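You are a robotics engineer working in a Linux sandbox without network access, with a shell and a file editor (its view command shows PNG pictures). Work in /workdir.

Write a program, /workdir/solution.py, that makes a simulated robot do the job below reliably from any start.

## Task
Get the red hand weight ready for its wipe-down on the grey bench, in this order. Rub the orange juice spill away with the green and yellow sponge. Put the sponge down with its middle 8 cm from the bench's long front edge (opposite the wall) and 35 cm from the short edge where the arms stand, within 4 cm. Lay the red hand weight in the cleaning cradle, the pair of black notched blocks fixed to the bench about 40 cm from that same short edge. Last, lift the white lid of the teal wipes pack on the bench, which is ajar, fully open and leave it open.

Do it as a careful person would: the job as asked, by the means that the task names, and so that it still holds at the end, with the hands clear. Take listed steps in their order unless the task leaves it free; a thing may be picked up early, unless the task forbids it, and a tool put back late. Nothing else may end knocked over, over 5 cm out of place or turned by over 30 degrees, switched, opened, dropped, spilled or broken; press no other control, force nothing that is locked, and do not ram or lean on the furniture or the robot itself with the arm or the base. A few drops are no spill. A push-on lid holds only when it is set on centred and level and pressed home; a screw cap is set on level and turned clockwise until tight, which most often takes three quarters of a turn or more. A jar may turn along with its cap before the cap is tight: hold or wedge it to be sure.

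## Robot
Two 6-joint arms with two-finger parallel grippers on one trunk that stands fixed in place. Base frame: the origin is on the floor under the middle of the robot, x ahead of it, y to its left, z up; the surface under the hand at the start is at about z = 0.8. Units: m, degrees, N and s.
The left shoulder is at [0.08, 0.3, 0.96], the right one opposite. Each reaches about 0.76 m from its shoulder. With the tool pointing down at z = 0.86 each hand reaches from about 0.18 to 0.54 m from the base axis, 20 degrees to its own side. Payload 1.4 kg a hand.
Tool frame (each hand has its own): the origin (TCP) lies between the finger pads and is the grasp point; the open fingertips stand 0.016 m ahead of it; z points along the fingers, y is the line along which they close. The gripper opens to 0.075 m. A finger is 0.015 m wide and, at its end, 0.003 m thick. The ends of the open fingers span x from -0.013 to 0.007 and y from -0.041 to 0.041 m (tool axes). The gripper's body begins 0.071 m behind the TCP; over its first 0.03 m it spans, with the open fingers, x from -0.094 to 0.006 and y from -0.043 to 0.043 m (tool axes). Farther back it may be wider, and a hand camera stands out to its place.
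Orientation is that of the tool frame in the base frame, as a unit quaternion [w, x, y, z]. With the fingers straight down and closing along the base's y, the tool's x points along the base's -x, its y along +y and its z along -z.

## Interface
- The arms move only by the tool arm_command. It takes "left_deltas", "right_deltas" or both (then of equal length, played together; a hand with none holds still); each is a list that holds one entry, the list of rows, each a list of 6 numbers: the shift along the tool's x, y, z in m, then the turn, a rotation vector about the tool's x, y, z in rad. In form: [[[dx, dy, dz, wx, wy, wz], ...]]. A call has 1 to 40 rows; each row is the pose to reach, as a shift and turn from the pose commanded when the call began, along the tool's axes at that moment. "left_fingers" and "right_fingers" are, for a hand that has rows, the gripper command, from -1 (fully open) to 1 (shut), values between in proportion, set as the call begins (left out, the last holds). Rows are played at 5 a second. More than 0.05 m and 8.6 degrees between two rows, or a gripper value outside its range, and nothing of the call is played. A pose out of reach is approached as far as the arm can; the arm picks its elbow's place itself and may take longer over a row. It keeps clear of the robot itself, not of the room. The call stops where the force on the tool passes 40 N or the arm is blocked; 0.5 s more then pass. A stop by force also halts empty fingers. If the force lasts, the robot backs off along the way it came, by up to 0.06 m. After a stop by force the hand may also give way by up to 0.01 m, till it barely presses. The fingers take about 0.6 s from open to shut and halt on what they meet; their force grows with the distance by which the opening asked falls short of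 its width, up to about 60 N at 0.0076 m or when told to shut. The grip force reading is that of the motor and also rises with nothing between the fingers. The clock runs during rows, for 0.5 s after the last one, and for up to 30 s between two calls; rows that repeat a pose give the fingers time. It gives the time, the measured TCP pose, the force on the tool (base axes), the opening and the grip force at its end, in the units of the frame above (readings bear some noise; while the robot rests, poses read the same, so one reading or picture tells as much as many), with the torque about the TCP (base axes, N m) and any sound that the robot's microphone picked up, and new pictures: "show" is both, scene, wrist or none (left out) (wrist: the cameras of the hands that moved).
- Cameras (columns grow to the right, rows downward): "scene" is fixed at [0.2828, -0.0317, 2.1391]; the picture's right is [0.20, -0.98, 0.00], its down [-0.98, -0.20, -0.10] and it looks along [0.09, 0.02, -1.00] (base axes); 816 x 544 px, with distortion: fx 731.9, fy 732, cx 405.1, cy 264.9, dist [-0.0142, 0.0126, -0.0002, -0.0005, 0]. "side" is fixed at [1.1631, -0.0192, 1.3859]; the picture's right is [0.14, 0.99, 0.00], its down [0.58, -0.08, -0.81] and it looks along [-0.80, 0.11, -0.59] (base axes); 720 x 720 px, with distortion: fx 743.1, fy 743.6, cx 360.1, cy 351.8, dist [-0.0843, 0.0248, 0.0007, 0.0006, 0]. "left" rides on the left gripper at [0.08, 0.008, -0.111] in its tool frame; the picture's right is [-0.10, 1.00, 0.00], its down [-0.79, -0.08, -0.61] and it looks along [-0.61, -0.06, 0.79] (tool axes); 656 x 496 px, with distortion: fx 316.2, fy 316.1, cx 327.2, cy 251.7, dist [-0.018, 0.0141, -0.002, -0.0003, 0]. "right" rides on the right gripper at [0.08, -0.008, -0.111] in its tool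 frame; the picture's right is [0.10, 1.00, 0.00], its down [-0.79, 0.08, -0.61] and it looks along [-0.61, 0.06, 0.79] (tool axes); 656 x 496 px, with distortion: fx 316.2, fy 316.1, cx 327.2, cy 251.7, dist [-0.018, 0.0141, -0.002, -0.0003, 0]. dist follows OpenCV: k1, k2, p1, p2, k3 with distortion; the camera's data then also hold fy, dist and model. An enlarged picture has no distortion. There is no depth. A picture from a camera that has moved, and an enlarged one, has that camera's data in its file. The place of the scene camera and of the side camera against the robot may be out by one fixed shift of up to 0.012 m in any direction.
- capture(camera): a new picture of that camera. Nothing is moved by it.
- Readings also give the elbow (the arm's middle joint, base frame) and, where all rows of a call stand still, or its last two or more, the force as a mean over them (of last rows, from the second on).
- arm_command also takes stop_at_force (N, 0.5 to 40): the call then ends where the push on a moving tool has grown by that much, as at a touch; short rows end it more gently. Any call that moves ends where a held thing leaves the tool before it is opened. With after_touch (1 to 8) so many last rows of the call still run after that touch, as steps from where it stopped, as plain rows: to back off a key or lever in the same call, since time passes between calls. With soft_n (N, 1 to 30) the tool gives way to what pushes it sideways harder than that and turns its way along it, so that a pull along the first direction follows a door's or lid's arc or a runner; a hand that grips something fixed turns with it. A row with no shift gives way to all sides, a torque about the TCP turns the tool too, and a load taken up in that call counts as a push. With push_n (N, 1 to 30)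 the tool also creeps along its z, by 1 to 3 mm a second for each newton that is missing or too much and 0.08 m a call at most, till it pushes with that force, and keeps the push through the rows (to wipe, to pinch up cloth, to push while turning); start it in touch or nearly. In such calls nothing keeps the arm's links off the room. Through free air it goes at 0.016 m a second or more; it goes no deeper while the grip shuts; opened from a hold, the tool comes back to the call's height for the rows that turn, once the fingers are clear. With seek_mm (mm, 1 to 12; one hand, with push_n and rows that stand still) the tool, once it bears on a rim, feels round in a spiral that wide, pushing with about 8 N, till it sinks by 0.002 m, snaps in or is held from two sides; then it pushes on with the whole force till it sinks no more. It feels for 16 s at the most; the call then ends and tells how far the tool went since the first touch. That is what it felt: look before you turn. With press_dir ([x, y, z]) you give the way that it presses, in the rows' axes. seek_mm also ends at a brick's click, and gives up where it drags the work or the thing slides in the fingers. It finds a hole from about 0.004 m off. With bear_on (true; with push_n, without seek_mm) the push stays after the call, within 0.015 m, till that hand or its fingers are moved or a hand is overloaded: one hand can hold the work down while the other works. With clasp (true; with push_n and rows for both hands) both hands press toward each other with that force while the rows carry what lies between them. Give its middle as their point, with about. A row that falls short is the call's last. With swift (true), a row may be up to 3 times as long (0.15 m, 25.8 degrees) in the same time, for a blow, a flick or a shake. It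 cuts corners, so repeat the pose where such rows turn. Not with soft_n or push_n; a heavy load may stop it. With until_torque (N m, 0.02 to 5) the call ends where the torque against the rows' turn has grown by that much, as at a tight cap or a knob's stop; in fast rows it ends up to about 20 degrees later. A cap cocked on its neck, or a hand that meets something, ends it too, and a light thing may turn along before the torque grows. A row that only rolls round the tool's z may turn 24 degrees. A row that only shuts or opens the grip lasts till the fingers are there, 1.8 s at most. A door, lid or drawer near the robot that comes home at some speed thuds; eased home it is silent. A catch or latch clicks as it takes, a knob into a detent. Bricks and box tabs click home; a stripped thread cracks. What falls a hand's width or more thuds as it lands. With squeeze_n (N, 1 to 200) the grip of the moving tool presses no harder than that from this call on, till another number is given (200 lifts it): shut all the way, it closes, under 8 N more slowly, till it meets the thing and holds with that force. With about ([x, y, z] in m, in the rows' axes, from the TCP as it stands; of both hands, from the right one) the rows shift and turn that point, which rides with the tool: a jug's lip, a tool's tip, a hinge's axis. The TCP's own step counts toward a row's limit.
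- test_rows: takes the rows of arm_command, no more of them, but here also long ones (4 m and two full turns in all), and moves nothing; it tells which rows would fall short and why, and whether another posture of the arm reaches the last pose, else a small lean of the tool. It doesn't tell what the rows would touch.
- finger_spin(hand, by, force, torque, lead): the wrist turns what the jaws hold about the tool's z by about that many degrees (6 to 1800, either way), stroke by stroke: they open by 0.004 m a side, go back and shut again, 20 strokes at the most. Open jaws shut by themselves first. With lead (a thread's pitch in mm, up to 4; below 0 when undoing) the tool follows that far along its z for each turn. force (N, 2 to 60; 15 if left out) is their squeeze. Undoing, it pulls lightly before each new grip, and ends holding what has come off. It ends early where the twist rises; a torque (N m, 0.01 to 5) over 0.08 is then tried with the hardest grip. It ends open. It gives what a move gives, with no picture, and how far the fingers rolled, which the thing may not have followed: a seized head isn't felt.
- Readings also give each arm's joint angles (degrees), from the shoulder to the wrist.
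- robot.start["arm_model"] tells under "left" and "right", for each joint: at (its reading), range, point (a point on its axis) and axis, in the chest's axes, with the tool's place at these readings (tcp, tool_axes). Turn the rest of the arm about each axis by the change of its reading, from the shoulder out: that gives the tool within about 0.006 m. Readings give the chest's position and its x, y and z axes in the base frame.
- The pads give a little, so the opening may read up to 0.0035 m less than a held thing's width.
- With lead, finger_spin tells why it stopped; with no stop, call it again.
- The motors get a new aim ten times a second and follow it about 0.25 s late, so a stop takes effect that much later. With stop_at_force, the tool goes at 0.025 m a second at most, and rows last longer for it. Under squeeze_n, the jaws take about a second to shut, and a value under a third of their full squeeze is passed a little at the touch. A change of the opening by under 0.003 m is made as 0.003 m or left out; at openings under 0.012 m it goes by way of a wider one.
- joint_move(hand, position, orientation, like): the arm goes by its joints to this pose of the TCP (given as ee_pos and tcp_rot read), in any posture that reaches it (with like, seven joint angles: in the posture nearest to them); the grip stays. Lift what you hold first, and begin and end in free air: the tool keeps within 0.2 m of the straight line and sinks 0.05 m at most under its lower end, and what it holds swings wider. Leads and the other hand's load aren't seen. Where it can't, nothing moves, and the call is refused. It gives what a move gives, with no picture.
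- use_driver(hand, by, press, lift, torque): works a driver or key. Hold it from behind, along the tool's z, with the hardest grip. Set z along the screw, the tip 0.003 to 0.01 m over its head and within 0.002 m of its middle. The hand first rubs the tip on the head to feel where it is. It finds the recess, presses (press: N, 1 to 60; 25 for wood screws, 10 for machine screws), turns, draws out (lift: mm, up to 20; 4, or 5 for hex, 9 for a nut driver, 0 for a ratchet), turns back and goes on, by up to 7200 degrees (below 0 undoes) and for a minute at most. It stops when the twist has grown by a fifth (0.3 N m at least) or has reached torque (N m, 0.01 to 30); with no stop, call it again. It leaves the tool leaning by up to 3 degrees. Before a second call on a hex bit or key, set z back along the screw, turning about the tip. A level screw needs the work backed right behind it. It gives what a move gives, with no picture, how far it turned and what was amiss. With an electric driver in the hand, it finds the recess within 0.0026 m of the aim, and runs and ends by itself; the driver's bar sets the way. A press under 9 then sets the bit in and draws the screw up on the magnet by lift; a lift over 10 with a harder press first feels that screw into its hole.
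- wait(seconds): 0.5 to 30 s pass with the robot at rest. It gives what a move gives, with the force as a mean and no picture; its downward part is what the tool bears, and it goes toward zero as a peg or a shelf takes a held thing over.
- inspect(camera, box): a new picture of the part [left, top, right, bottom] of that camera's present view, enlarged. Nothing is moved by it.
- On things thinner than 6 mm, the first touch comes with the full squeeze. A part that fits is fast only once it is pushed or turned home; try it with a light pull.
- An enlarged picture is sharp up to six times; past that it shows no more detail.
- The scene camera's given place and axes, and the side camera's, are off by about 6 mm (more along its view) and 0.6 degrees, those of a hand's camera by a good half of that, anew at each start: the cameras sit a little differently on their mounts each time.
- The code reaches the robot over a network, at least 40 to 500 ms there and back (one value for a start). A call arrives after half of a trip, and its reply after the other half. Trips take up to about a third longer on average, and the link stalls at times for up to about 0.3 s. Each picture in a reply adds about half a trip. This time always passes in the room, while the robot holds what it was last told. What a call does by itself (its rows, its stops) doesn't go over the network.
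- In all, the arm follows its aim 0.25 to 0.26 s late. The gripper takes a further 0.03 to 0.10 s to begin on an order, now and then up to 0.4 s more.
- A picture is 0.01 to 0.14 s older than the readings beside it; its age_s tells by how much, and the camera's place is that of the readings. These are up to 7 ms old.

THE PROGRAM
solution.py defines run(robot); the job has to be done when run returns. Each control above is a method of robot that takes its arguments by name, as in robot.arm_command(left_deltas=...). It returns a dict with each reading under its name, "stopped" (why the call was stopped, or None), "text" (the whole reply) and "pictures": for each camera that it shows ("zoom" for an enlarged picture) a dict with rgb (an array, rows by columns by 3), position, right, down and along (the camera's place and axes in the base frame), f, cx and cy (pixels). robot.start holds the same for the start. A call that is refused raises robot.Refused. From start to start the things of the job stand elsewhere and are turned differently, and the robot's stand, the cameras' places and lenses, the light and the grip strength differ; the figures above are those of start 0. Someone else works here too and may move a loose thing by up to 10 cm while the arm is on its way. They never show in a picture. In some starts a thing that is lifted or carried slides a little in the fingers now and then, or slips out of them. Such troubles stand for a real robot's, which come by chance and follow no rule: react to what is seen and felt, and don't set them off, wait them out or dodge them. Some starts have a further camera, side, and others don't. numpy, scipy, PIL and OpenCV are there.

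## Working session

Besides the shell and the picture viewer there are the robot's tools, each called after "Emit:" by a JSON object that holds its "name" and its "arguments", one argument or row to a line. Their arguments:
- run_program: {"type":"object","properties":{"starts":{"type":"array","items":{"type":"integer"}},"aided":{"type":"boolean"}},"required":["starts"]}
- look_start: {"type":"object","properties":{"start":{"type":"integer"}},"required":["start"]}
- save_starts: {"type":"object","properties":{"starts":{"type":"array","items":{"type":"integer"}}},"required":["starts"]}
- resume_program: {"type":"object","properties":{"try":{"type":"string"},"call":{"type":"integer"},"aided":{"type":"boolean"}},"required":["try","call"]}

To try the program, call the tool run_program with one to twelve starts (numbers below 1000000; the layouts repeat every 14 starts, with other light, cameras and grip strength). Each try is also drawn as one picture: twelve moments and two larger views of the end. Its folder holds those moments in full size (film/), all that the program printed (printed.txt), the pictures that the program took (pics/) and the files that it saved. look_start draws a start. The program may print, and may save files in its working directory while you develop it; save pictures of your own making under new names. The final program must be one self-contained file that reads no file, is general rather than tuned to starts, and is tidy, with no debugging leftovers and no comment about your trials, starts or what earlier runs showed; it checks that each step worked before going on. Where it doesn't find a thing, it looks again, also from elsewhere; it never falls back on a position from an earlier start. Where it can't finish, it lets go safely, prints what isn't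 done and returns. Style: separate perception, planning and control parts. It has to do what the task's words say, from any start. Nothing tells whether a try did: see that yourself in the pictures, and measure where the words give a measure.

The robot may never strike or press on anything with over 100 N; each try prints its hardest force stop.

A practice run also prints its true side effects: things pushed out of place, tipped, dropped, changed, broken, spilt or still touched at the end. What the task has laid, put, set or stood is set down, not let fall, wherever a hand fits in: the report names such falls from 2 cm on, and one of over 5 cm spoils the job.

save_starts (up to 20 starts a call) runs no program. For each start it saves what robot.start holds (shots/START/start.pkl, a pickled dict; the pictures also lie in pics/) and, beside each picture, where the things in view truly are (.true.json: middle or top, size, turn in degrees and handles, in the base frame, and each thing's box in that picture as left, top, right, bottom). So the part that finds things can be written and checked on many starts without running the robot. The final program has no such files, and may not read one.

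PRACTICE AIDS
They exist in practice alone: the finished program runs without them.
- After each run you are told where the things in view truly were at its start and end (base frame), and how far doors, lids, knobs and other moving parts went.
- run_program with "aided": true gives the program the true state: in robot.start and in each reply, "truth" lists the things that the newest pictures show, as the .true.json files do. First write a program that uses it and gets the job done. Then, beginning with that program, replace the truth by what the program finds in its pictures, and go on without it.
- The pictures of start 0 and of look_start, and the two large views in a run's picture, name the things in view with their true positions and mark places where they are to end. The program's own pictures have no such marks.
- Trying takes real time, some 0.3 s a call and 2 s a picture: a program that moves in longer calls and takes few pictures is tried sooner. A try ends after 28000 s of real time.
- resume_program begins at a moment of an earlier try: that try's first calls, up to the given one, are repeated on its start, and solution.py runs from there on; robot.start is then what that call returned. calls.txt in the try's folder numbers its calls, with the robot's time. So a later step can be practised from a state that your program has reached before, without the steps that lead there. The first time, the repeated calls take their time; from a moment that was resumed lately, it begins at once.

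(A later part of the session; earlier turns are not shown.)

```bash
cd /workdir; cat src/d_plan.py
```

```text
# ---------------------------------------------------------------- planning

SPONGE_GOAL = np.array([0.35, -0.08, SPONGE.rest])
SEAT = pose([0, 0, CRADLE_SEAT + WEIGHT.rest])
OPEN, AROUND_HANDLE, OFF_HANDLE, ON_SPONGE, SHUT = 0.075, 0.06, 0.044, 0.038, 0.0
SPONGE_TOP = grid(np.linspace(-0.045, 0.045, 4), [-0.03, 0, 0.03], [0.004])
MOVE_TILTS, MOVE_LEANS = range(8, 36, 9), range(-36, 37, 12)
SIGHT_LINE = between((0.065, 0, -0.09), (0.03, 0, -0.042), 4)
OVERLAP_COSTS = {0.042: 0, 0.025: 0.15, 0.015: 0.3, 0.005: 0.45}
HOVER = 0.045
LEAST_EASE, GOOD_EASE, GAIN = 0.04, 0.48, 0.1


@dataclass
class Scene:
    """Where things are. things maps each loose shape that lies on the bench to its pose.

    leeway is how far the fingers may brush past the neighbours of a thing that can't be taken otherwise."""
    bench: np.ndarray
    cradle: np.ndarray
    things: dict
    spill: np.ndarray
    lid: float = LID_AJAR
    leeway: float = 0.0

    def on_bench(self, point, margin=0.0):
        x, y, _ = apply(inverse(self.bench), [point[0], point[1], BENCH_Z])
        return margin < x < 0.7 and -0.62 < y < -margin

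    def space(self):
        """Points over the bench's top, as high as the things on it."""
        return apply(self.bench, grid(np.linspace(-0.008, 0.7, 8), np.linspace(-0.62, 0.008, 8), [0, 0.06]))

    def in_work_area(self, point):
        """On the bench, and not among the other things toward the wall."""
        return self.on_bench(point) and apply(inverse(self.cradle), point)[0] > -0.15

    def sponge_goal(self):
        return apply(self.bench, SPONGE_GOAL)

    def sponge_is_placed(self):
        sponge = self.things[SPONGE]
        return lies_flat(sponge) and np.linalg.norm(sponge[:3, 3] - self.sponge_goal()) < 0.024

    def weight_is_seated(self):
        off = inverse(self.cradle @ SEAT) @ self.things[WEIGHT]
        return abs(off[0, 3]) < 0.014 and abs(off[1, 3]) < 0.016 and abs(wrap(yaw_of(off), 180)) < 10

    def with_thing(self, shape, T):
        return replace(self, things={**self.things, shape: T})

    def without(self, shape):
        return replace(self, things={other: T for other, T in self.things.items() if other is not shape})


@dataclass
class Plan:
    """Tool poses and how easy they are: 1 is well within reach and clear of everything, 0 is just impossible."""
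    ease: float = -math.inf
    poses: tuple = ()
    opening: float = OPEN
    hold: np.ndarray = None
    entry: np.ndarray = None
    tilt: float = 0.0
    lean: float = 0.0
    then: "Plan" = None


def easiest(plans):
    return max(plans, key=lambda plan: plan.ease, default=Plan())


def less(ease, cost):
    """An ease lessened by a share of itself, so that a cost never makes a possible plan impossible."""
    return ease * (1 - cost) if ease > 0 else ease


def hand_points(width):
    """Points over the hand's surface, in the tool frame."""
    fingers = np.vstack([between((x0, width / 2 + y0, 0.016), (x1, width / 2 + y1, -0.06), 7)
                         for x0, x1 in ((0.007, 0.007), (-0.005, -0.08)) for y0, y1 in ((0, 0), (0.003, 0.033))])
    body = grid(np.linspace(-0.094, 0.006, 4), np.linspace(-1, 1, 4) * max(0.045, width / 2 + 0.033), [-0.065, -0.1])
    wrist = grid([-0.09, 0], [-0.045, 0.045], [-0.15, -0.2])
    camera = apply(pose([0.08, 0, -0.111], rot("y", -38)), grid([-0.013, 0.013], [-0.021, 0, 0.021], [-0.025, 0.003]))
    return np.vstack([fingers, fingers * [1, -1, 1], body, wrist, camera])


class Boxes:
    """Boxes round parts, each given as a frame and points in it."""

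    def __init__(self, parts):
        self.frames = np.array([inverse(T @ pose((part.min(axis=0) + part.max(axis=0)) / 2)) for T, part in parts])
        self.halves = np.array([np.ptp(part, axis=0) / 2 for _, part in parts])

    def clearance(self, points):
        """Each point's distance from the nearest box, below zero inside it."""
        local = points @ self.frames[:, :3, :3].transpose(0, 2, 1) + self.frames[:, None, :3, 3]
        beyond = abs(local) - self.halves[:, None]
        return (np.linalg.norm(np.maximum(beyond, 0), axis=2) + np.minimum(beyond.max(axis=2), 0)).min(axis=0)


def room_of(scene, without=None, leeway=0.0):
    """What stands on the bench, with the cradle and the loose things made smaller by the leeway.

    The bench beyond the job counts as cluttered, and the lid, which a touch shuts, as larger than it is."""
    parts = [(T, part) for shape, T in scene.things.items() if shape is not without for part in shape.parts]
    for turn, side in itertools.product((0, 180), (1, -1)):
        half, block = scene.cradle @ level_pose([0, 0, 0], turn), [0.061 * side, 0.105 * side]
        parts.append((half @ pose([0, *NOTCH[1]], rot("x", 28)), grid(block, [0, 0.042], [-0.015, 0])))
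        parts.append((half, grid(block, [0.045, 0.065], [0, 0.022])))
    parts = [(T, part - leeway * np.sign(part - part.mean(axis=0))) for T, part in parts]
    parts += [(scene.cradle, grid([-0.6, -0.21], [-0.6, 0.42], [0, 0.125])),
              (scene.cradle, grid([-0.6, -0.125], [-0.6, 0], [0, 0.02])),
              (scene.cradle, grid([-0.6, 0.14], [-0.6, -0.11], [0, 0.125]))]
    if without is not PACK:
        parts.append((lid_pose(scene.things[PACK], scene.lid), grid([-0.065, 0.065], [-0.01, 0.09], [0, 0.02])))
    return Boxes(parts)


def ease_of(arm, room, poses, points):
    """How well within reach and how clear of everything the hand's points are at the worst of the poses.

    Points far behind the fingertips need more room, as the hand's angle is uncertain; the tips may graze the bench."""
    ease = 1.0
    for T in poses:
        ease = min(ease, arm.reach(T)[1] / 0.025)
        if ease < 0:
            return ease - 1
    behind = np.maximum(0.016 - points[:, 2], 0)
    for T in poses:
        placed = apply(T, points)
        gaps = np.minimum(room.clearance(placed), placed[:, 2] - BENCH_Z + np.maximum(0.006 - 0.1 * behind, 0))
        ease = min(ease, (gaps / (0.01 + 0.07 * behind)).min())
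        if ease < 0:
            break
    return ease


def way_along(arm, postures):
    """How far the hand has gone at each of the postures, with its turning counted in."""
    shifts, turns = arm.strides(postures)
    return np.r_[0, np.cumsum(np.maximum(shifts, turns / 8))]


def joint_paths(start, end):
    """Postures from start to end: first with all joints together, then with the pan and the wrist early or late."""
    pans, wrists = ((0, 1), (0.2, 1), (0.4, 1), (0.6, 1), (0, 0.6)), ((0, 1), (0, 0.6), (0, 0.35), (0.4, 1))
    for pan, wrist in itertools.product(pans, wrists):
        spans = (pan, (0, 1), (0, 1), (0, 1), wrist, wrist)
        yield start + (end - start) * np.transpose([np.interp(np.linspace(0, 1, 36), span, (0, 1)) for span in spans])


def plan_route(arm, scene, start, end, hand, load):
    """Postures from start to end that pass over everything, each no higher than is needed there.

    A load may slip, so it is kept low, off the pack and away from the bench's edges."""
    room, points, margin = room_of(scene), np.vstack([hand, load]), 0.027 if len(load) else 0.035
    pack = Boxes([(scene.things[PACK], PACK.parts[0])])

    def lack(q):
        placed = apply(arm.place(q), points)
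        return margin - min(room.clearance(placed).min(), placed[:, 2].min() - BENCH_Z)

    def hazard(q):
        T = arm.place(q)
        over_pack = 0.01 - pack.clearance(apply(T, load) * [1, 1, 0] + (BENCH_Z + 0.02) * UP).min()
        x, y, z = apply(inverse(scene.bench), T[:3, 3])
        return max(over_pack, 0) + max(0.1 - min(x, -y), 0) + 0.3 * (z + max(lack(q), 0))

    def height(q, allowed):
        heights = arm.forward(q)[2, 3] + np.arange(0, 0.28, 0.007)
        return next((z for z in heights if lack(arm.raised(q, z)) <= allowed), heights[-1])

    def risk(path):
        return np.gradient(way_along(arm, path)) @ list(map(hazard, path))

    path = min(joint_paths(start, end), key=risk) if len(load) else next(joint_paths(start, end))
    way = way_along(arm, path)
    allowed = np.maximum(lack(start) - 0.25 * way, lack(end) - 0.25 * (way[-1] - way))
    allowed = allowed.clip(-0.003, margin - 0.008) + 0.003
    needed = np.array([0, *map(height, path[1:-1], allowed[1:-1]), 0])
    ramped = (needed - 0.8 * np.maximum(abs(way - way[:, None]) - 0.015, 0)).max(axis=1)
    return [start, *map(arm.raised, path, ramped), end]


def above(T, height):
    return shifted(T, height * UP)


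def far_view(grasp):
    return above(shifted(grasp, 0.02 * grasp[:3, 0] - 0.075 * grasp[:3, 2]), 0.035)


def near_view(grasp):
    return backed(grasp, 0.06)


def putting(place):
    """Poses on the hand's ways to and from a place: along its fingers, and straight up."""
    return (place, backed(place, 0.02), backed(place, 0.04), near_view(place),
            above(place, HOVER / 2), above(place, HOVER))


def taking(grasp):
    return *putting(grasp), far_view(grasp)


def detour(arm, posture, T):
    """A small cost for the turning of joints that it takes to get to T."""
    return abs(arm.reach(T)[0] - posture).max() / 1500


def bearing(arm, point):
    return math.degrees(math.atan2(point[1] - arm.base[1], point[0] - arm.base[0]))


def facing(arm, T):
    """A plain posture with the hand over the place of T."""
    return arm.reach(tool_pose(T[:3, 3], bearing(arm, T[:3, 3]), 25))[0]


# The sponge is taken across its width, the hand tilted as far as the spill's distance calls for.

def sponge_grip(tilt, twist=0, lean=0):
    """The tool in the sponge's frame, with the fingertips equally far from both sides."""
    T = tool_pose([-0.02 * tilt / 45, 0, 0.007 + 0.0004 * abs(lean)], twist, tilt, lean)
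    return shifted(T, [0, -0.012 * T[1, 2], 0])


def plan_wipe(arm, scene, hold, earlier=0):
    """Poses along three lanes, each from beside the juice to where the sponge's edge overlaps its far rim.

    The more earlier wipes have left something, the more a short overlap costs."""
    room, grip = room_of(scene, SPONGE), inverse(hold)
    points = np.vstack([hand_points(ON_SPONGE), apply(hold, SPONGE_TOP)])
    plans = []
    for turn, (overlap, cost) in itertools.product(range(-56, 57, 8), OVERLAP_COSTS.items()):
        frame = level_pose([0, 0, BENCH_Z + SPONGE.rest], bearing(arm, scene.spill.mean(axis=0)) + turn)
        spill = apply(inverse(frame), scene.spill)[:, :2]
        low, high = spill.min(axis=0), spill.max(axis=0)
        apart = max((high[0] - low[0]) / 2 - 0.045 + min(overlap, 0.02), 0.003)
        lanes = (low[0] + high[0]) / 2 + np.array([0, apart, -apart])
        stops = np.linspace(high[1] + 0.042, low[1] + 0.024 - overlap, 6)
        poses = [frame @ pose([x, y, 0]) @ grip for x in lanes for y in stops]
        ease = ease_of(arm, room, poses[6:] + [above(poses[0], HOVER)], points)
        plans.append(Plan(less(less(ease, cost ** (1 / (1 + earlier))), abs(turn) / 800), poses))
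    return easiest(plans)


def plan_sponge_put(arm, scene, hold, point):
    room, points = room_of(scene, SPONGE), hand_points(OPEN)
    points = np.vstack([points, apply(hold, SPONGE_TOP)])
    plans = []
    for turn, short in itertools.product(range(-48, 49, 12), (0, 0.01)):
        T = level_pose(point, bearing(arm, point) + turn) @ pose([-short, 0, 0]) @ inverse(hold)
        plans.append(Plan(less(ease_of(arm, room, [T, above(T, HOVER)], points), abs(turn) / 500 + 20 * short), [T]))
    return easiest(plans)


def sponge_tilts(arm, scene):
    """For each tilt of the hand, how easy the rest of the sponge's work is with it."""
    eases = {}
    for tilt in range(10, 51, 5):
        hold = inverse(sponge_grip(tilt))
        eases[tilt] = plan_sponge_put(arm, scene, hold, scene.sponge_goal()).ease
        if len(scene.spill):
            eases[tilt] = min(eases[tilt], plan_wipe(arm, scene, hold).ease)
    return eases


def plan_sponge_grasp(arm, scene, posture, tilts):
    room, points, plans = room_of(scene, SPONGE), np.vstack([hand_points(OPEN), SIGHT_LINE]), []
    for (tilt, later), flip in itertools.product(tilts.items(), (0, 180)):
        for twist, lean in itertools.product((0, -7, 7), (0, -5, 5, -10, 10)) if later > 0 else ():
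            sponge, plain = scene.things[SPONGE] @ level_pose([0, 0, 0], flip), sponge_grip(tilt)
            T = sponge @ sponge_grip(tilt, twist, lean)
            entry = shifted(T, 0.032 / plain[2, 2] * (sponge @ plain)[:3, 2])
            ease = min(later, ease_of(arm, room, taking(T), points))
            cost = abs(twist) / 35 + abs(lean) / 60 + tilt / 500 + detour(arm, posture, T)
            plans.append(Plan(less(ease, cost), [T], hold=inverse(plain), entry=entry))
    return easiest(plans)


def plan_sponge_turn(arm, scene, posture, tilts):
    """A push with shut fingers on one end of the sponge's near side that swings it round to where it can be taken."""
    sponge, room, plans = scene.things[SPONGE], room_of(scene, SPONGE), []
    outward = bearing(arm, sponge[:3, 3])
    frame = level_pose(sponge[:3, 3], outward + wrap(yaw_of(sponge) + 90 - outward, 180))
    for end, angle in itertools.product((1, -1), (35, 50, 65)):
        pivot = frame @ pose([0, -0.024 * end, 0])
        after = pivot @ level_pose([0, 0, 0], -0.8 * end * angle) @ inverse(pivot) @ sponge
        if not scene.on_bench(after[:3, 3], 0.025) or room.clearance(apply(after, SPONGE_TOP)).min() < 0:
            continue
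        grasp = plan_sponge_grasp(arm, scene.with_thing(SPONGE, after), posture, tilts)
        for tilt in (15, 25, 35, 45, 55):
            touch = np.array([-0.034 - 0.016 * math.sin(math.radians(tilt)), 0.057 * end, 0.008])
            poses = [pivot @ tool_pose(touch - [0.012, 0, 0], 0, tilt)]
            poses += [pivot @ tool_pose(rot("z", a) @ touch, a / 2, tilt) for a in np.linspace(0, -end * angle, 8)]
            ease = ease_of(arm, room, [*taking(poses[0]), *poses[1::2], poses[-1]], hand_points(SHUT))
            plans.append(Plan(less(min(ease, grasp.ease), angle / 400), poses, then=grasp))
    return easiest(plans)


def plan_sponge_topple(arm, scene):
    """A push with shut fingers that lays a sponge on its edge flat again, green side up where there is room."""
    sponge, room, plans = scene.things[SPONGE], room_of(scene, SPONGE), []
    for side, tilt, turn in itertools.product((1, -1), range(5, 56, 10), (0, 30, -30)):
        way, top = -side * sponge[:3, 2], sponge[:3, 3] + 0.021 * UP
        after = level_pose([*(top + 0.05 * way)[:2], BENCH_Z + SPONGE.rest], yaw_of(sponge))
        if scene.on_bench(after[:3, 3], 0.02) and room.clearance(apply(after, SPONGE_TOP)).min() > -0.005:
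            poses = [backed(tool_pose(tip, bearing(arm, top) + turn, tilt), 0.016)
                     for tip in between(top - 0.05 * way, top + 0.025 * way, 4)]
            ease = ease_of(arm, room, [*taking(poses[0]), *poses[1:]], hand_points(SHUT))
            plans.append(Plan(less(ease, 0.4 * (1 - side) + tilt / 200 + abs(turn) / 200), poses))
    return easiest(plans)


def plan_sponge(arm, scene, posture, tilts=None):
    """A grasp of the sponge, or else a push (a plan without a hold) that prepares for one."""
    if not lies_flat(scene.things[SPONGE]):
        return plan_sponge_topple(arm, scene)
    tilts = tilts or sponge_tilts(arm, scene)
    grasp = plan_sponge_grasp(arm, scene, posture, tilts)
    turn = Plan() if grasp.ease > GOOD_EASE else plan_sponge_turn(arm, scene, posture, tilts)
    return turn if turn.ease > max(LEAST_EASE, 1.5 * grasp.ease) else grasp


def sponge_sweep(arm, scene, plan):
    """Points that the hand, its view and the sponge pass through in all the work that begins with this plan."""
    grasp, held = plan.then or plan, []
    if grasp.hold is not None:
        held += [grasp.poses[0], *plan_sponge_put(arm, scene, grasp.hold, scene.sponge_goal()).poses]
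        held += plan_wipe(arm, scene, grasp.hold).poses if len(scene.spill) else []
    points = np.vstack([apply(T, np.vstack([hand_points(OPEN), SIGHT_LINE])) for T in taking(grasp.poses[0])]
                       + [apply(T, hand_points(OPEN)) for T in [*plan.poses, *held]]
                       + [apply(T @ grasp.hold, SPONGE_TOP) for T in held])
    return points[points[:, 2] < BENCH_Z + 0.07]


def sponge_sweeps(arm, scene, posture, least):
    """The ease and the sweep of each way to do the sponge's work that would be easier than least without the weight."""
    bare = scene.without(WEIGHT)
    tilts = sponge_tilts(arm, bare)
    plans = [plan_sponge(arm, bare, posture, {tilt: later}) for tilt, later in tilts.items() if later > least]
    return [(plan.ease, sponge_sweep(arm, bare, plan)) for plan in plans if plan.ease > least]


# The weight is taken by its handle: the hand's tilt along it stays, its lean round it is free.

def weight_grip(T, flip, tilt, lean):
    return backed(T @ tool_pose([0, 0, 0], flip, tilt, lean), 0.002)


def weight_puts(arm, scene, target, tilt, leans):
    room, points = room_of(scene, WEIGHT), hand_points(OFF_HANDLE)
    places = [(lean, weight_grip(target, flip, tilt, lean)) for flip in (0, 180) for lean in leans]
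    return [Plan(ease_of(arm, room, putting(T), points), [T], tilt=tilt, lean=lean) for lean, T in places]


def cradle_puts(arm, scene):
    """For each tilt of the hand, the ways to lay the weight in the cradle."""
    return {tilt: weight_puts(arm, scene, scene.cradle @ SEAT, tilt, range(-55, 56, 5)) for tilt in range(10, 36, 5)}


def flattest(puts, lean):
    """The easiest of these ways for a weight taken with that lean; best is one that lays it on a flat of its heads."""
    return easiest(replace(put, ease=less(put.ease, abs(wrap(put.lean - lean, 60)) / 150)) for put in puts)


def weight_grasps(arm, scene, tilts, leans):
    """The fingers open less in a tight place, and with much lean, where the lower one would meet the bench."""
    room, T = room_of(scene, WEIGHT, scene.leeway), scene.things[WEIGHT]
    for lean in leans:
        opening = AROUND_HANDLE if abs(lean) < 28 and not scene.leeway else OFF_HANDLE
        points, cost = hand_points(opening), abs(lean) / 300 + 12 * (AROUND_HANDLE - opening)
        for flip, tilt in itertools.product((0, 180), tilts):
            grasp = weight_grip(T, flip, tilt, lean)
            ease = ease_of(arm, room, taking(grasp), points)
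            if ease > 0:
                yield Plan(less(ease, cost + abs(tilt - 28) / 300), [grasp], opening, inverse(grasp) @ T,
                           backed(grasp, 0.035), tilt, lean)


def plan_weight_grasp(arm, scene, posture, puts=None):
    """A grasp with which this arm can go on to the cradle; the poses are the grasp and the place."""
    puts = puts or cradle_puts(arm, scene)
    plans = []
    for grasp in weight_grasps(arm, scene, [tilt for tilt in puts if easiest(puts[tilt]).ease > 0], range(-54, 55, 6)):
        put = flattest(puts[grasp.tilt], grasp.lean)
        ease = less(min(grasp.ease, put.ease), detour(arm, posture, grasp.poses[0]))
        plans.append(replace(grasp, ease=ease, poses=grasp.poses + put.poses))
    return easiest(plans)


def plan_weight_move(arm, scene, posture, target, grasps=None):
    """A grasp with which this arm can lay the weight at the target; the poses are the grasp and the place."""
    puts, plans = {tilt: weight_puts(arm, scene, target, tilt, MOVE_LEANS) for tilt in MOVE_TILTS}, []
    for grasp in grasps or weight_grasps(arm, scene, MOVE_TILTS, MOVE_LEANS):
        put = flattest(puts[grasp.tilt], grasp.lean)
        cost = detour(arm, posture, grasp.poses[0]) + detour(arm, arm.reach(grasp.poses[0])[0], put.poses[0])
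        plans.append(replace(grasp, ease=less(min(grasp.ease, put.ease), cost), poses=grasp.poses + put.poses))
    return easiest(plans)


def free_spots(scene, toward, sweeps):
    """Poses for the weight on bare bench, as plans.

    A spot is the easier, the clearer it is of one of the sweeps and the less it lies behind the pack.
    Of equally easy ones, those near to an arm and pointing at it come first."""
    room, body = room_of(scene, WEIGHT), grid(np.linspace(-0.083, 0.083, 6), [-0.03, 0.03], [-0.015])
    over_pack = Boxes([(scene.things[PACK] @ pose([0, 0, -0.1]), PACK.parts[0] * [1, 1, 6])])
    ends = scene.things[WEIGHT][:3, 3], apply(scene.cradle, SEAT[:3, 3])
    cradle = apply(scene.cradle, grid([-0.04, 0, 0.04], [-0.06, 0, 0.06], [WEIGHT.rest]))
    sweeps, spots = [(ease, np.vstack([swept, cradle])) for ease, swept in sweeps], []
    middles = apply(scene.bench, grid(np.arange(0.05, 0.38, 0.015), np.arange(-0.51, -0.04, 0.015), [WEIGHT.rest]))
    choices = itertools.product(middles[room.clearance(middles) > 0.03], (0, 18, -18, 36, -36, 60, -60, 90))
    for middle, turn in sorted(choices, key=lambda spot: np.linalg.norm(spot[0] - toward.base) + abs(spot[1]) / 1500):
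        T = level_pose(middle, bearing(toward, middle) + turn)
        points = apply(T, body)
        corners = points[[0, 1, -2, -1]]
        if room.clearance(points).min() > 0.02 and all(scene.on_bench(corner, 0.008) for corner in corners):
            weight = Boxes([(T, part) for part in WEIGHT.parts])
            freedom = max(min(ease, 36 * weight.clearance(swept).min()) for ease, swept in sweeps)
            crossing = -min(over_pack.clearance(between(middle, end, 20)).min() for end in ends)
            spots.append(Plan(min(0.6, freedom, 0.68 - 8 * crossing), [T]))
    return sorted((spot for spot in spots if spot.ease > LEAST_EASE), key=lambda spot: -spot.ease)


def plan_staging(giver, taker, scene, sweeps, next_plan):
    """A new pose for the weight, clear of one of the sweeps, and best where the taker can bring it to the cradle.

    It counts as no easier than the next plan is with the weight there."""
    grasps = list(weight_grasps(giver, scene, MOVE_TILTS, MOVE_LEANS))
    puts, plans = cradle_puts(taker, scene), [Plan(then=Plan())]
    for spot in free_spots(scene, taker, sweeps)[:120] if grasps else ():
        target = spot.poses[0]
        move = plan_weight_move(giver, scene, facing(giver, scene.things[WEIGHT]), target, grasps)
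        if move.ease > LEAST_EASE:
            onward = plan_weight_grasp(taker, scene.with_thing(WEIGHT, target), facing(taker, target), puts)
            plans.append(Plan(min(move.ease, spot.ease), [target], then=onward))
            if min(move.ease, onward.ease) > GOOD_EASE + GAIN:
                break
    best = max(plans, key=staging_merit)
    if not best.poses:
        return best
    return replace(best, ease=min(best.ease, next_plan(scene.with_thing(WEIGHT, best.poses[0])).ease))


def staging_merit(plan):
    return min(plan.ease, GOOD_EASE + GAIN) + np.clip(plan.then.ease, 0, GOOD_EASE + GAIN) / 2


# The lid is swung over by the tips of the shut fingers, slipped in under it.

def plan_lid(arm, scene):
    """Poses: a view of the pack, the way in under the lid, and the arc to its stop."""
    pack, plans = scene.things[PACK], []
    room = room_of(scene, PACK)
    for turn, tilt, last_tilt in itertools.product((0, -15, 15, -30, 30), (58, 50, 42), (35, 48)):
        heading = yaw_of(pack) - 90 + turn
        angles = np.linspace(18, LID_OPEN, 19)
        tips = [apply(lid_pose(pack, angle), [0, np.interp(angle, [60, 110], [0.058, 0.048]), 0]) for angle in angles]
        swings = np.linspace(tilt, last_tilt, len(tips))
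        arc = [backed(tool_pose(tip, heading, swing), 0.016) for tip, swing in zip(tips, swings)]
        entry = shifted(arc[0], 0.035 * pack[:3, 1])
        poses = [above(shifted(arc[0], 0.075 * pack[:3, 1]), 0.03), entry] + arc
        ease = ease_of(arm, room, poses[:2] + arc[::3] + [above(arc[-1], HOVER)], hand_points(SHUT))
        plans.append(Plan(less(ease, abs(turn) / 75 + (58 - tilt) / 80 + (last_tilt - 35) / 80), poses))
    return easiest(plans)
```

```bash
cd /workdir; cat src/f_job.py
```

```text
# ---------------------------------------------------------------- control: the job

class Job:
    """Looks, does the first step that is still open, and looks again, until all is done."""

    PARKS = {"left": tool_pose([0.3, 0.5, 1.0], 40, 20), "right": tool_pose([0.3, -0.3, 1.02], 0, 20)}
    LOOKOUTS = {"left": tool_pose([0.3, 0.24, 1.08], -25, 0), "right": tool_pose([0.3, -0.16, 1.08], 25, 0)}
    MOST_TRIES, MOST_STAGINGS = 9, 5

    def __init__(self, robot):
        self.link = Link(robot)
        self.left, self.right = Arm(self.link, "left"), Arm(self.link, "right")
        self.cameras = [camera for camera in ("scene", "side") if camera in robot.start["pictures"]]
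        self.scene, self.overview, self.stain, self.fallen = None, None, None, None
        self.wipes, self.stagings, self.lid_lifted = 0, 0, False
        self.steps = [("rub the spill away", self.use_sponge), ("put the sponge down at its place", self.use_sponge),
                      ("lay the weight in the cradle", self.cradle_weight), ("open the lid", self.open_lid)]
        self.to_do = self.steps

    # Looking

    def views(self):
        """Views of the whole bench, each from another place."""
        yield self.overview
        for camera in self.cameras[1:]:
            yield self.link.view(camera)
        for arm in (self.left, self.right):
            arm.go_high(self.LOOKOUTS[arm.side])
            view = arm.view()
            arm.go_high(self.PARKS[arm.side])
            yield view

    def close_view(self, point, radius):
        return self.link.close_view(self.cameras[0], point, radius)

    def survey(self):
        """Finds the things anew, with the arms out of the way, and gives those that can't be found."""
        self.overview, things = self.link.view(self.cameras[0]), {}
        for view in self.views():
            if self.scene is None:
                cradle = find_cradle(view)
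                bench = None if cradle is None else find_bench(view, cradle)
                if bench is None:
                    continue
                self.scene = Scene(bench, cradle, {}, NO_POINTS)
            for shape in LOOSE:
                T = None if shape in things else find(view, shape, self.scene.space())
                if T is not None and shape is WEIGHT:
                    things[shape] = borne_by(self.scene.cradle, T)
                elif T is not None:
                    things[shape] = facing_arms(T) if shape is PACK else T
            if len(things) == len(LOOSE):
                break
        if self.scene is None:
            raise Setback("not found: the bench with its cradle")
        self.scene.things = things
        return [shape for shape in LOOSE if shape not in things]

    def look_for_spill(self):
        """Looks over the whole bench until the juice is found; once it has been wiped, closely at what is left.

        A speck that outlasts many wipes is taken for a mark on the bench."""
        scene = self.scene
        covered = [part for shape, T in scene.things.items() for part in shape.at(T)]
        covered.append(np.vstack([apply(lid_pose(scene.things[PACK], angle), LID) for angle in (0, scene.lid)]))
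        covered += [apply(arm.pose, np.vstack([hand_points(arm.width), arm.load_points()]))
                    for arm in (self.left, self.right) if arm.held]
        if self.stain is None:
            for view in self.views():
                scene.spill = find_spill(view, scene.in_work_area, covered)
                if len(scene.spill):
                    self.stain = scene.spill
                    return
            raise Setback("not found: spill")
        if self.wipes:
            view = self.close_view(self.stain.mean(axis=0), 0.13)
            scene.spill = find_spill(view, lambda point: near_patch(self.stain, point, 0.025), covered)
            if self.wipes > 4 and len(scene.spill) and np.ptp(scene.spill, axis=0).max() < 0.012:
                scene.spill = NO_POINTS

    def take_stock(self):
        """Gets the hands out of the way, looks at everything, and keeps the steps that are not done.

        What has merely fallen into its place doesn't count as set down there."""
        for arm in (self.left, self.right):
            self.let_go(arm)
        lost, scene = self.survey(), self.scene
        if not lost:
            self.look_for_spill()
        if self.lid_lifted and PACK not in lost:
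            scene.lid = measure_lid(self.close_view(apply(scene.things[PACK], HINGE), 0.11), scene.things[PACK])
        doubtful = [*lost, self.fallen]
        done = [self.wipes and not len(scene.spill), SPONGE not in doubtful and scene.sponge_is_placed(),
                WEIGHT not in doubtful and scene.weight_is_seated(), scene.lid > LID_OPEN - 5]
        self.to_do = [step for step, is_done in zip(self.steps, done) if not is_done]
        if lost:
            raise Setback("not found: " + ", ".join(shape.name for shape in lost))

    def sight(self, arm, shape):
        """Makes sure that nothing has been moved, and then finds the hand's true place against a thing."""
        view = self.link.view(self.cameras[0])
        for other, T in self.scene.things.items():
            if has_moved(self.overview, view, other, T):
                raise Setback(f"the {other.name} has been moved")
        return arm.sight(shape, self.scene.things[shape])

    # Moving

    def approach(self, arm, shape, plan, make_plan):
        """Brings the open hand to just short of a plan's first pose, looking and planning again on the way.

        An arm's first look can change much; if the plan turns out far harder than it seemed, the step is begun anew."""
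        least = LEAST_EASE if arm.model.error.any() else max(LEAST_EASE, min(plan.ease, GOOD_EASE) - GAIN)
        is_near = False
        for changes_left in (2, 1, 0):
            if plan.ease < least or is_near:
                break
            arm.set_fingers(max(plan.opening, AROUND_HANDLE))
            arm.travel(far_view(plan.poses[0]), self.scene)
            self.sight(arm, shape)
            newer = make_plan()
            is_near = newer.ease > least and abs(arm.model.reach(far_view(newer.poses[0]))[0] - arm.posture).max() < 30
            if changes_left or is_near or newer.ease < least:
                plan = newer
        if plan.ease < least:
            raise Setback(f"the {shape.name} is hard to reach")
        for _ in range(3):
            arm.settle(near_view(plan.poses[0]))
            if self.sight(arm, shape) < 0.006:
                break
        if abs(arm.width - plan.opening) > 0.005:
            arm.set_fingers(plan.opening)
        return plan

    def straddle_sponge(self, arm, plan):
        """The open fingers barely clear the sponge: they are centred over it, and drawn back if one lands on it."""
        for _ in range(3):
            arm.settle(plan.entry, 0.008)
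            self.sight(arm, SPONGE)
            arm.settle(plan.entry, 0.008, within=0.0015)
            arm.follow(plan.poses[:1], 0.006)
            if arm.sees_unmoved(SPONGE, self.scene.things[SPONGE]):
                return

    def grasp(self, arm, shape, plan):
        if shape is SPONGE:
            self.straddle_sponge(arm, plan)
        else:
            arm.settle(plan.entry, 0.008)
        arm.settle(plan.poses[0], 0.008)
        arm.set_fingers(ON_SPONGE if shape is SPONGE else SHUT)
        if not arm.grips or shape is WEIGHT and arm.width > 0.035:
            arm.set_fingers(plan.opening)
            arm.follow([near_view(plan.poses[0])])
            raise Setback(f"the {shape.name} is not well in the fingers")
        arm.held, arm.hold, arm.taken_at = shape, plan.hold, plan.poses[0]
        self.scene = self.scene.without(shape)

    def set_down(self, arm, place, press):
        arm.carry(place, self.scene, press)
        arm.check_landed(place)

    def bring_weight(self, arm, make_plan):
        """Takes the weight to where the plan wants it, still holding it there; gives the tool's pose."""
        plan = self.approach(arm, WEIGHT, make_plan(), make_plan)
        self.grasp(arm, WEIGHT, plan)
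        self.set_down(arm, plan.poses[1], press=1)
        return plan.poses[1]

    def stage_weight(self, ease, next_plan, sweeps):
        """Lays the weight elsewhere, clear of one of the sweeps, if that makes the next plan easier than it is now.

        Each further move has to gain more."""
        giver, best = None, Plan(ease + GAIN * (1 + self.stagings) if ease > LEAST_EASE else LEAST_EASE)
        for arm in (self.left, self.right) if sweeps and self.stagings < self.MOST_STAGINGS else ():
            plan = plan_staging(arm.model, self.right.model, self.scene, sweeps, next_plan)
            if plan.ease > best.ease:
                giver, best = arm, plan
                if best.ease > GOOD_EASE:
                    break
        if giver:
            self.stagings += 1
            self.bring_weight(giver, lambda: plan_weight_move(giver.model, self.scene, giver.posture, best.poses[0]))
            giver.release()
        return giver is not None

    def let_go(self, arm):
        """Sets what the hand still holds back where it came from, or else straight down, and parks the arm."""
        if arm.held:
            if arm.grips and not self.attempt(lambda: self.set_down(arm, arm.taken_at, press=1)) and arm.grips:
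                self.attempt(lambda: arm.drive(*arm.landing(arm.pose, above(arm.pose, -arm.lift), 1)))
            if not arm.grips:
                self.fallen = arm.held
            arm.release()
        arm.go_high(self.PARKS[arm.side])

    # The steps

    def use_sponge(self):
        """Wipes up what is left of the juice and puts the sponge at its goal, or first makes that possible."""
        arm = self.left

        def make_plan(scene=self.scene):
            return plan_sponge(arm.model, scene, arm.posture)

        plan = make_plan()
        if plan.ease < GOOD_EASE:
            sweeps = sponge_sweeps(arm.model, self.scene, arm.posture, max(plan.ease, 0) + GAIN)
            if self.stage_weight(plan.ease, make_plan, sweeps):
                return
        plan = self.approach(arm, SPONGE, plan, make_plan)
        if plan.hold is None:
            self.push_sponge(arm, plan.poses)
            return
        self.grasp(arm, SPONGE, plan)
        place = plan_sponge_put(arm.model, self.scene, arm.hold, self.scene.sponge_goal()).poses[0]
        for press in (4, 6, 8):
            if len(self.scene.spill):
                self.wipe(arm, press)
            arm.carry(place, self.scene)
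            arm.check_grip()
            self.look_for_spill()
            if not len(self.scene.spill):
                break
        arm.drive(*arm.landing(arm.pose, place, 1.5))
        arm.check_landed(place)
        arm.release()

    @staticmethod
    def push_sponge(arm, poses):
        arm.set_fingers(SHUT)
        arm.follow([above(poses[0], 0.025)])
        arm.settle(poses[0])
        arm.follow(poses[1:], pace=0.006)
        arm.follow([above(backed(arm.pose, 0.02), 0.04)])

    def wipe(self, arm, press):
        poses = plan_wipe(arm.model, self.scene, arm.hold, self.wipes).poses
        self.set_down(arm, poses[0], press)
        self.wipes += 1
        for start, *_, end in np.split(np.array(poses), 3):
            arm.slide([start, end, start], press)
            arm.check_grip()

    def cradle_weight(self):
        """Lays the weight in the cradle, and before letting go mends how far along it lies."""
        arm, seat = self.right, self.scene.cradle @ SEAT

        def make_plan(scene=self.scene):
            return plan_weight_grasp(arm.model, scene, arm.posture)

        ease = make_plan().ease
        if ease < GOOD_EASE and self.stage_weight(ease, make_plan, [(1, NO_POINTS)]):
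            return
        place = self.bring_weight(arm, make_plan)
        free_end = -seat[:3, 0] * np.sign(seat[:3, 0] @ place[:3, 0])
        for _ in range(2):
            hand = apply(arm.pose, hand_points(arm.width))
            overhang = measure_overhang(self.close_view(seat[:3, 3], 0.13), seat, free_end, hand)
            if overhang is None or not 0.009 < abs(overhang) < 0.04:
                break
            place = shifted(place, -overhang * free_end)
            self.set_down(arm, place, press=1)
        arm.release()

    def open_lid(self):
        """Swings the lid over, and presses it on until the fingers meet its stop."""
        arm = max((self.right, self.left), key=lambda arm: plan_lid(arm.model, self.scene).ease)
        plan = plan_lid(arm.model, self.scene)
        if plan.ease < 0:
            raise Setback("the lid can't be reached")
        view, entry, *arc = plan.poses
        arm.set_fingers(SHUT)
        arm.travel(view, self.scene)
        for _ in range(3):
            if self.sight(arm, PACK) < 0.008:
                break
            arm.settle(view)
        arm.settle(entry)
        arm.settle(arc[0], 0.008)
        self.lid_lifted = True
        arm.follow(arc[1:], pace=0.006)
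        for sunk in np.arange(0.008, 0.036, 0.007):
            arm.follow([above(arc[-1], -sunk)], pace=0.005)
            if arm.pose[2, 3] > arc[-1][2, 3] - sunk + 0.008:
                break
        arm.follow([above(backed(arm.pose, 0.03), 0.035)])

    # The whole

    def attempt(self, action):
        """Whether the action went through. A refused call or a picture that can't be evaluated is a setback too."""
        try:
            action()
        except (Setback, self.link.robot.Refused, ValueError, cv2.error) as setback:
            print("Setback:", setback)
            return False
        return True

    def run(self):
        tries = collections.Counter()
        while any(self.attempt(self.take_stock) for _ in range(3)) and self.to_do:
            name, step = self.to_do[0]
            tries[name] += 1
            if tries[name] > self.MOST_TRIES:
                break
            self.fallen = None
            self.attempt(step)
        print("Not done: " + "; ".join(name for name, _ in self.to_do) if self.to_do else "All done.")


def run(robot):
    Job(robot).run()
```

```bash
cd /workdir; cat src/e_arm.py; cat dev/tcover2.py; cat dev/build.sh
```

```text
# ---------------------------------------------------------------- control: arms and cameras

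NO_FORCE = (0.0, 0.0, 0.0)


class Setback(Exception):
    """An action went wrong in a way that a fresh look and another attempt may mend."""


class Link:
    """The robot and its latest readings."""

    def __init__(self, robot):
        self.robot = robot
        self.readings = dict(robot.start)

    def call(self, control, **arguments):
        reply = getattr(self.robot, control)(**arguments)
        self.readings.update(reply)
        return reply

    def view(self, camera):
        return View(self.call("capture", camera=camera)["pictures"][camera])

    def close_view(self, camera, point, radius):
        """An enlarged view round a point from a fixed camera."""
        picture = self.robot.start["pictures"][camera]
        local = np.array([picture[axis] for axis in ("right", "down", "along")]) @ (point - picture["position"])
        middle = local[:2] / local[2] * picture["f"] + [picture["cx"], picture["cy"]]
        size = np.array(picture["rgb"].shape[1::-1])
        half = np.minimum(radius * picture["f"] / local[2] * size / size.min(), size / 2 - 1)
        middle = np.clip(middle, half, size - 1 - half)
        box = [int(value) for value in (*(middle - half), *(middle + half))]
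        return View(self.call("inspect", camera=camera, box=box)["pictures"]["zoom"])


@dataclass
class Leg:
    """Postures to pass through at a pace (m a row), while the tool exerts a force (N, base axes)."""
    postures: list
    pace: float
    force: tuple = NO_FORCE


class Arm:
    """One arm. Its joints are springy, so each is aimed beyond its goal by what load and friction take."""

    FRICTION = np.array([0.18, 0.65, 0.5, 0.35, 0.3, 0.3])  # degrees
    DRAG = 0.5  # of the push on the bench
    MOST_ROWS = 40

    def __init__(self, link, side):
        self.link, self.side = link, side
        self.model = Kinematics(link.robot.start, side)
        self.aim, self.force, self.bias = self.read_pose, NO_FORCE, np.zeros(6)
        self.mount, self.mount_contrast = find_mount(View(link.robot.start["pictures"][side]), self.pose, self.width)
        self.tilt_doubt = 0.05
        self.held, self.hold, self.taken_at = None, None, None

    def reading(self, name):
        return self.link.readings[f"{self.side}_{name}"]

    @property
    def read_pose(self):
        return pose(self.reading("ee_pos"), Rotation.from_quat(np.roll(self.reading("tcp_rot"), -1)).as_matrix())

    @property
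    def pose(self):
        return nudged(self.read_pose, self.model.error)

    @property
    def posture(self):
        return self.model.solve(self.read_pose)[0]

    @property
    def slack(self):
        """How far the joints rest from their aim, beyond what the force and the known bias account for."""
        return self.model.solve(self.aim)[0] - self.posture - self.model.sag(self.posture, self.force) - self.bias

    @property
    def width(self):
        return self.reading("width")

    @property
    def grips(self):
        return self.width > 0.018 and self.reading("finger_force") > 1.5

    @property
    def lift(self):
        """How high the held thing is over the bench."""
        return (self.pose @ self.hold)[2, 3] - self.held.rest - BENCH_Z

    def check_grip(self):
        if not self.grips:
            raise Setback(f"the {self.held.name} has left the fingers")

    def check_landed(self, place):
        self.check_grip()
        if self.pose[2, 3] > place[2, 3] + 0.025:
            raise Setback(f"the {self.held.name} came to rest too high")

    def load_points(self):
        """What the hand holds, in the tool frame."""
        return np.vstack(self.held.at(self.hold)) if self.held else NO_POINTS

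    def send(self, targets, opening=None):
        """Plays tool poses as they are, and gives the reason if the robot stopped short."""
        for first in range(0, len(targets), self.MOST_ROWS):
            chunk = targets[first:first + self.MOST_ROWS]
            steps = [inverse(self.aim) @ T for T in chunk]
            rows = [np.r_[step[:3, 3], Rotation.from_matrix(step[:3, :3]).as_rotvec()].tolist() for step in steps]
            arguments = {f"{self.side}_deltas": [rows]}
            if opening is not None:
                arguments[f"{self.side}_fingers"] = 1 - 2 * opening / OPEN
            stopped = self.link.call("arm_command", **arguments)["stopped"]
            if stopped:
                self.aim, self.force = self.read_pose, NO_FORCE
                return stopped
            self.aim = chunk[-1]
        return None

    def drive(self, *legs):
        """Plays the legs in one call, faster than their pace if that is what it takes."""
        model, posture, lead = self.model, self.posture, self.slack
        aims, paces = [model.solve(self.aim)[0]], []
        for leg in legs:
            for goal in leg.postures:
                lead, posture = np.clip(lead + 3 * (goal - posture), -self.FRICTION, self.FRICTION), goal
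                aim = goal + model.sag(goal, leg.force) + lead + self.bias
                aim = np.clip(aim, model.low + [1, 1, 12, 1, 1, 1], model.high - 1)
                steps = list(between(aims[-1], aim, 2 + int(abs(aim - aims[-1]).max()))[1:])
                aims += steps
                paces += [leg.pace] * len(steps)
        shifts, turns = model.strides(aims)
        fewest = np.maximum(shifts / 0.045, turns / 0.135) + 1e-9
        rows = np.maximum(shifts, turns / 5) / paces
        for _ in range(10):
            rows = np.maximum(fewest, rows * min(1, (self.MOST_ROWS - 0.5) / (rows.sum() + 1e-9)))
        way = np.r_[0, np.cumsum(rows)]
        marks = np.linspace(0, way[-1], 1 + math.ceil(way[-1]))[1:]
        aims = np.column_stack([np.interp(marks, way, joint) for joint in np.transpose(aims)])
        self.force = legs[-1].force
        stopped = self.send([model.forward(q) for q in aims])
        if stopped:
            raise Setback(stopped)

    def follow(self, poses, pace=0.012):
        """Takes the tool along straight lines through the poses."""
        self.drive(Leg(self.model.line([self.pose, *poses]), pace))

    def slide(self, poses, press):
        """Presses down (N) at the first pose, and goes on through the others against the bench's drag."""
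        legs = [Leg(self.model.line([self.pose, poses[0]]), 0.011, -press * UP)]
        for A, B in zip(poses, poses[1:]):
            way = B[:3, 3] - A[:3, 3]
            legs.append(Leg(self.model.line([A, B]), 0.011, press * (self.DRAG * way / np.linalg.norm(way) - UP)))
        self.drive(*legs)

    def settle(self, T, pace=0.012, within=0.003):
        """Goes to a pose in free air, and mends what is left of the way."""
        for _ in range(3):
            step = difference(self.pose, T)
            if np.linalg.norm(step[:3]) < within and np.linalg.norm(step[3:]) < 0.025:
                break
            self.follow([T], pace)
            self.bias = self.bias + self.slack - np.clip(self.slack, -self.FRICTION, self.FRICTION)

    def route(self, scene, start, T):
        return plan_route(self.model, scene, start, self.model.reach(T)[0], hand_points(self.width), self.load_points())

    def travel(self, T, scene):
        """Goes to the pose over whatever is in the way."""
        self.drive(Leg(self.route(scene, self.posture, T), 0.028))

    def go_high(self, T):
        """Goes to a pose well over everything on the bench, and takes up an aim that a stop has left unknown."""
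        start, end = self.posture, self.model.solve(T)[0]
        if abs(end - start).max() > 8:
            self.drive(Leg([self.model.raised(q, BENCH_Z + 0.19) for q in between(start, end, 30)] + [end], 0.03))
        self.bias = np.zeros(6)
        if np.any(abs(self.slack) > self.FRICTION + 1.2):
            self.aim = self.read_pose

    def carry(self, place, scene, press=None):
        """Lifts the held thing and takes it to above a place; with press (N), down onto it as well.

        All is one call: the weight pulls the arm so far off its aim that it would count as blocked at rest."""
        model, load = self.model, self.held.newtons * UP
        over = above(place, HOVER)
        rise = model.line([self.pose, above(self.pose, max(0.0, HOVER - self.lift))])
        self.drive(Leg([self.posture], 0.03, load), Leg(rise, 0.012, load),
                   Leg(self.route(scene, rise[-1], over), 0.018, load),
                   *([] if press is None else self.landing(over, place, press)))

    def landing(self, start, place, press):
        """The legs that lower the held thing onto a place, until that has taken its weight and press (N) more."""
        return [Leg(self.model.line([start, above(place, -0.001 * self.held.newtons)]), 0.008, self.held.newtons * UP),
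                Leg([self.model.reach(place)[0]], 0.008 + 0.002 * self.held.newtons, -press * UP)]

    def release(self):
        """Takes all push off the tool, opens, and draws the hand clear the way its fingers allow."""
        self.drive(Leg([self.posture], 0.02))
        shape, self.held = self.held, None
        self.set_fingers(OFF_HANDLE if shape is WEIGHT else OPEN)
        clear = backed(self.pose, 0.055 if shape is WEIGHT else 0.005)
        self.follow([clear, above(clear, 0.035)], pace=0.009)

    def set_fingers(self, opening):
        """Closing on something soft can end the call early, so it is given twice if need be."""
        if self.send([self.aim] * 4, opening):
            self.send([self.aim] * 4, opening)

    def view(self):
        """The hand camera's view, with its place mended by where it shows the open fingers."""
        view = self.link.view(self.side)
        view.frame = self.pose @ inverse(self.read_pose) @ view.frame
        if self.width > 0.055:
            mount, contrast = find_mount(view, self.pose, self.width)
            if contrast > self.mount_contrast:
                self.mount, self.mount_contrast = mount, contrast
        view.frame = self.pose @ self.mount
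        return view

    def misplacement(self, shape, T):
        return register(self.view(), self.pose, self.width, shape, T, self.tilt_doubt)

    def sees_unmoved(self, shape, T):
        step = self.misplacement(shape, T)
        return step is not None and np.linalg.norm(step[:3]) < 0.009

    def sight(self, shape, T):
        """Learns from the hand camera where the tool truly is against a thing at T; gives the size of the correction.

        If the thing can't be made out, the hand looks again from higher up and from either side."""
        start, step = self.pose, self.misplacement(shape, T)
        for aside in (0.0, 0.02, -0.02):
            if step is None:
                self.follow([above(shifted(start, aside * start[:3, 1]), 0.03)])
                step = self.misplacement(shape, T)
        if step is None:
            raise Setback(f"the {shape.name} is not where it was seen")
        self.model.error = difference(self.read_pose, nudged(self.pose, step))
        self.tilt_doubt = 0.018
        return np.linalg.norm(step[:3])
from tcover import *
def two(row):
    i=int(row[-1]); rng=random.Random(i); k=[0,5,9,8][i%4]; s,sc=truescene(k); L,R=Kinematics(s,'left'),Kinematics(s,'right')
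    for K in (L,R): K.error=np.r_[[rng.gauss(0,.008) for _ in range(3)],[rng.gauss(0,.04) for _ in range(3)]]
    sc=replace(sc.with_thing(SPONGE,level_pose(sc.sponge_goal(),-5)),spill=NO_POINTS); c=sc.cradle[:3,3]
    T=borne_by(sc.cradle,level_pose([c[0]+row[1],c[1]+row[2],.826],row[3])); sc=sc.with_thing(WEIGHT,T); qr=R.solve(tool_pose([.3,-.3,1.02],0,20))[0]
    o=f'{i:3d} L{k} ({row[1]:.3f},{row[2]:.3f}) yaw {row[3]:4.0f} z {T[2,3]:.3f} pk {row[7]:.3f}'
    for lee in (0,.003,.007,.012):
        sc.leeway=lee
        g=[max([x.ease for x in weight_grasps(K,sc,MOVE_TILTS,MOVE_LEANS)],default=0) for K in (L,R)]
        e=max(*g,plan_weight_grasp(R,sc,qr).ease)
        if e>.1: return lee,o+f' lee {lee} e {e:.2f}'
    g=[max([x.ease for x in weight_grasps(K,sc,[44],MOVE_LEANS)],default=0) for K in (L,R)]
    return ('t44' if max(g)>.1 else 'none'),o+f' t44 {max(g):.2f}'
if __name__=='__main__':
    r=np.load('/tmp/cov0.npy'); r=r[r[:,4:7].max(axis=1)<.04]
    with Pool(2) as pool: res=pool.map(two,r.tolist())
    import collections; print(collections.Counter(a for a,_ in res))
    for a,b in res:
        if a in ('t44','none'): print(b)
cd /workdir; cat src/a_geom.py src/b_see.py src/c_find.py src/d_plan.py src/e_arm.py src/f_job.py $([ "$1" = final ] || echo src/z_dev.py) > solution.py; python3 -c "import ast;ast.parse(open('solution.py').read())"; wc -l solution.py
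```

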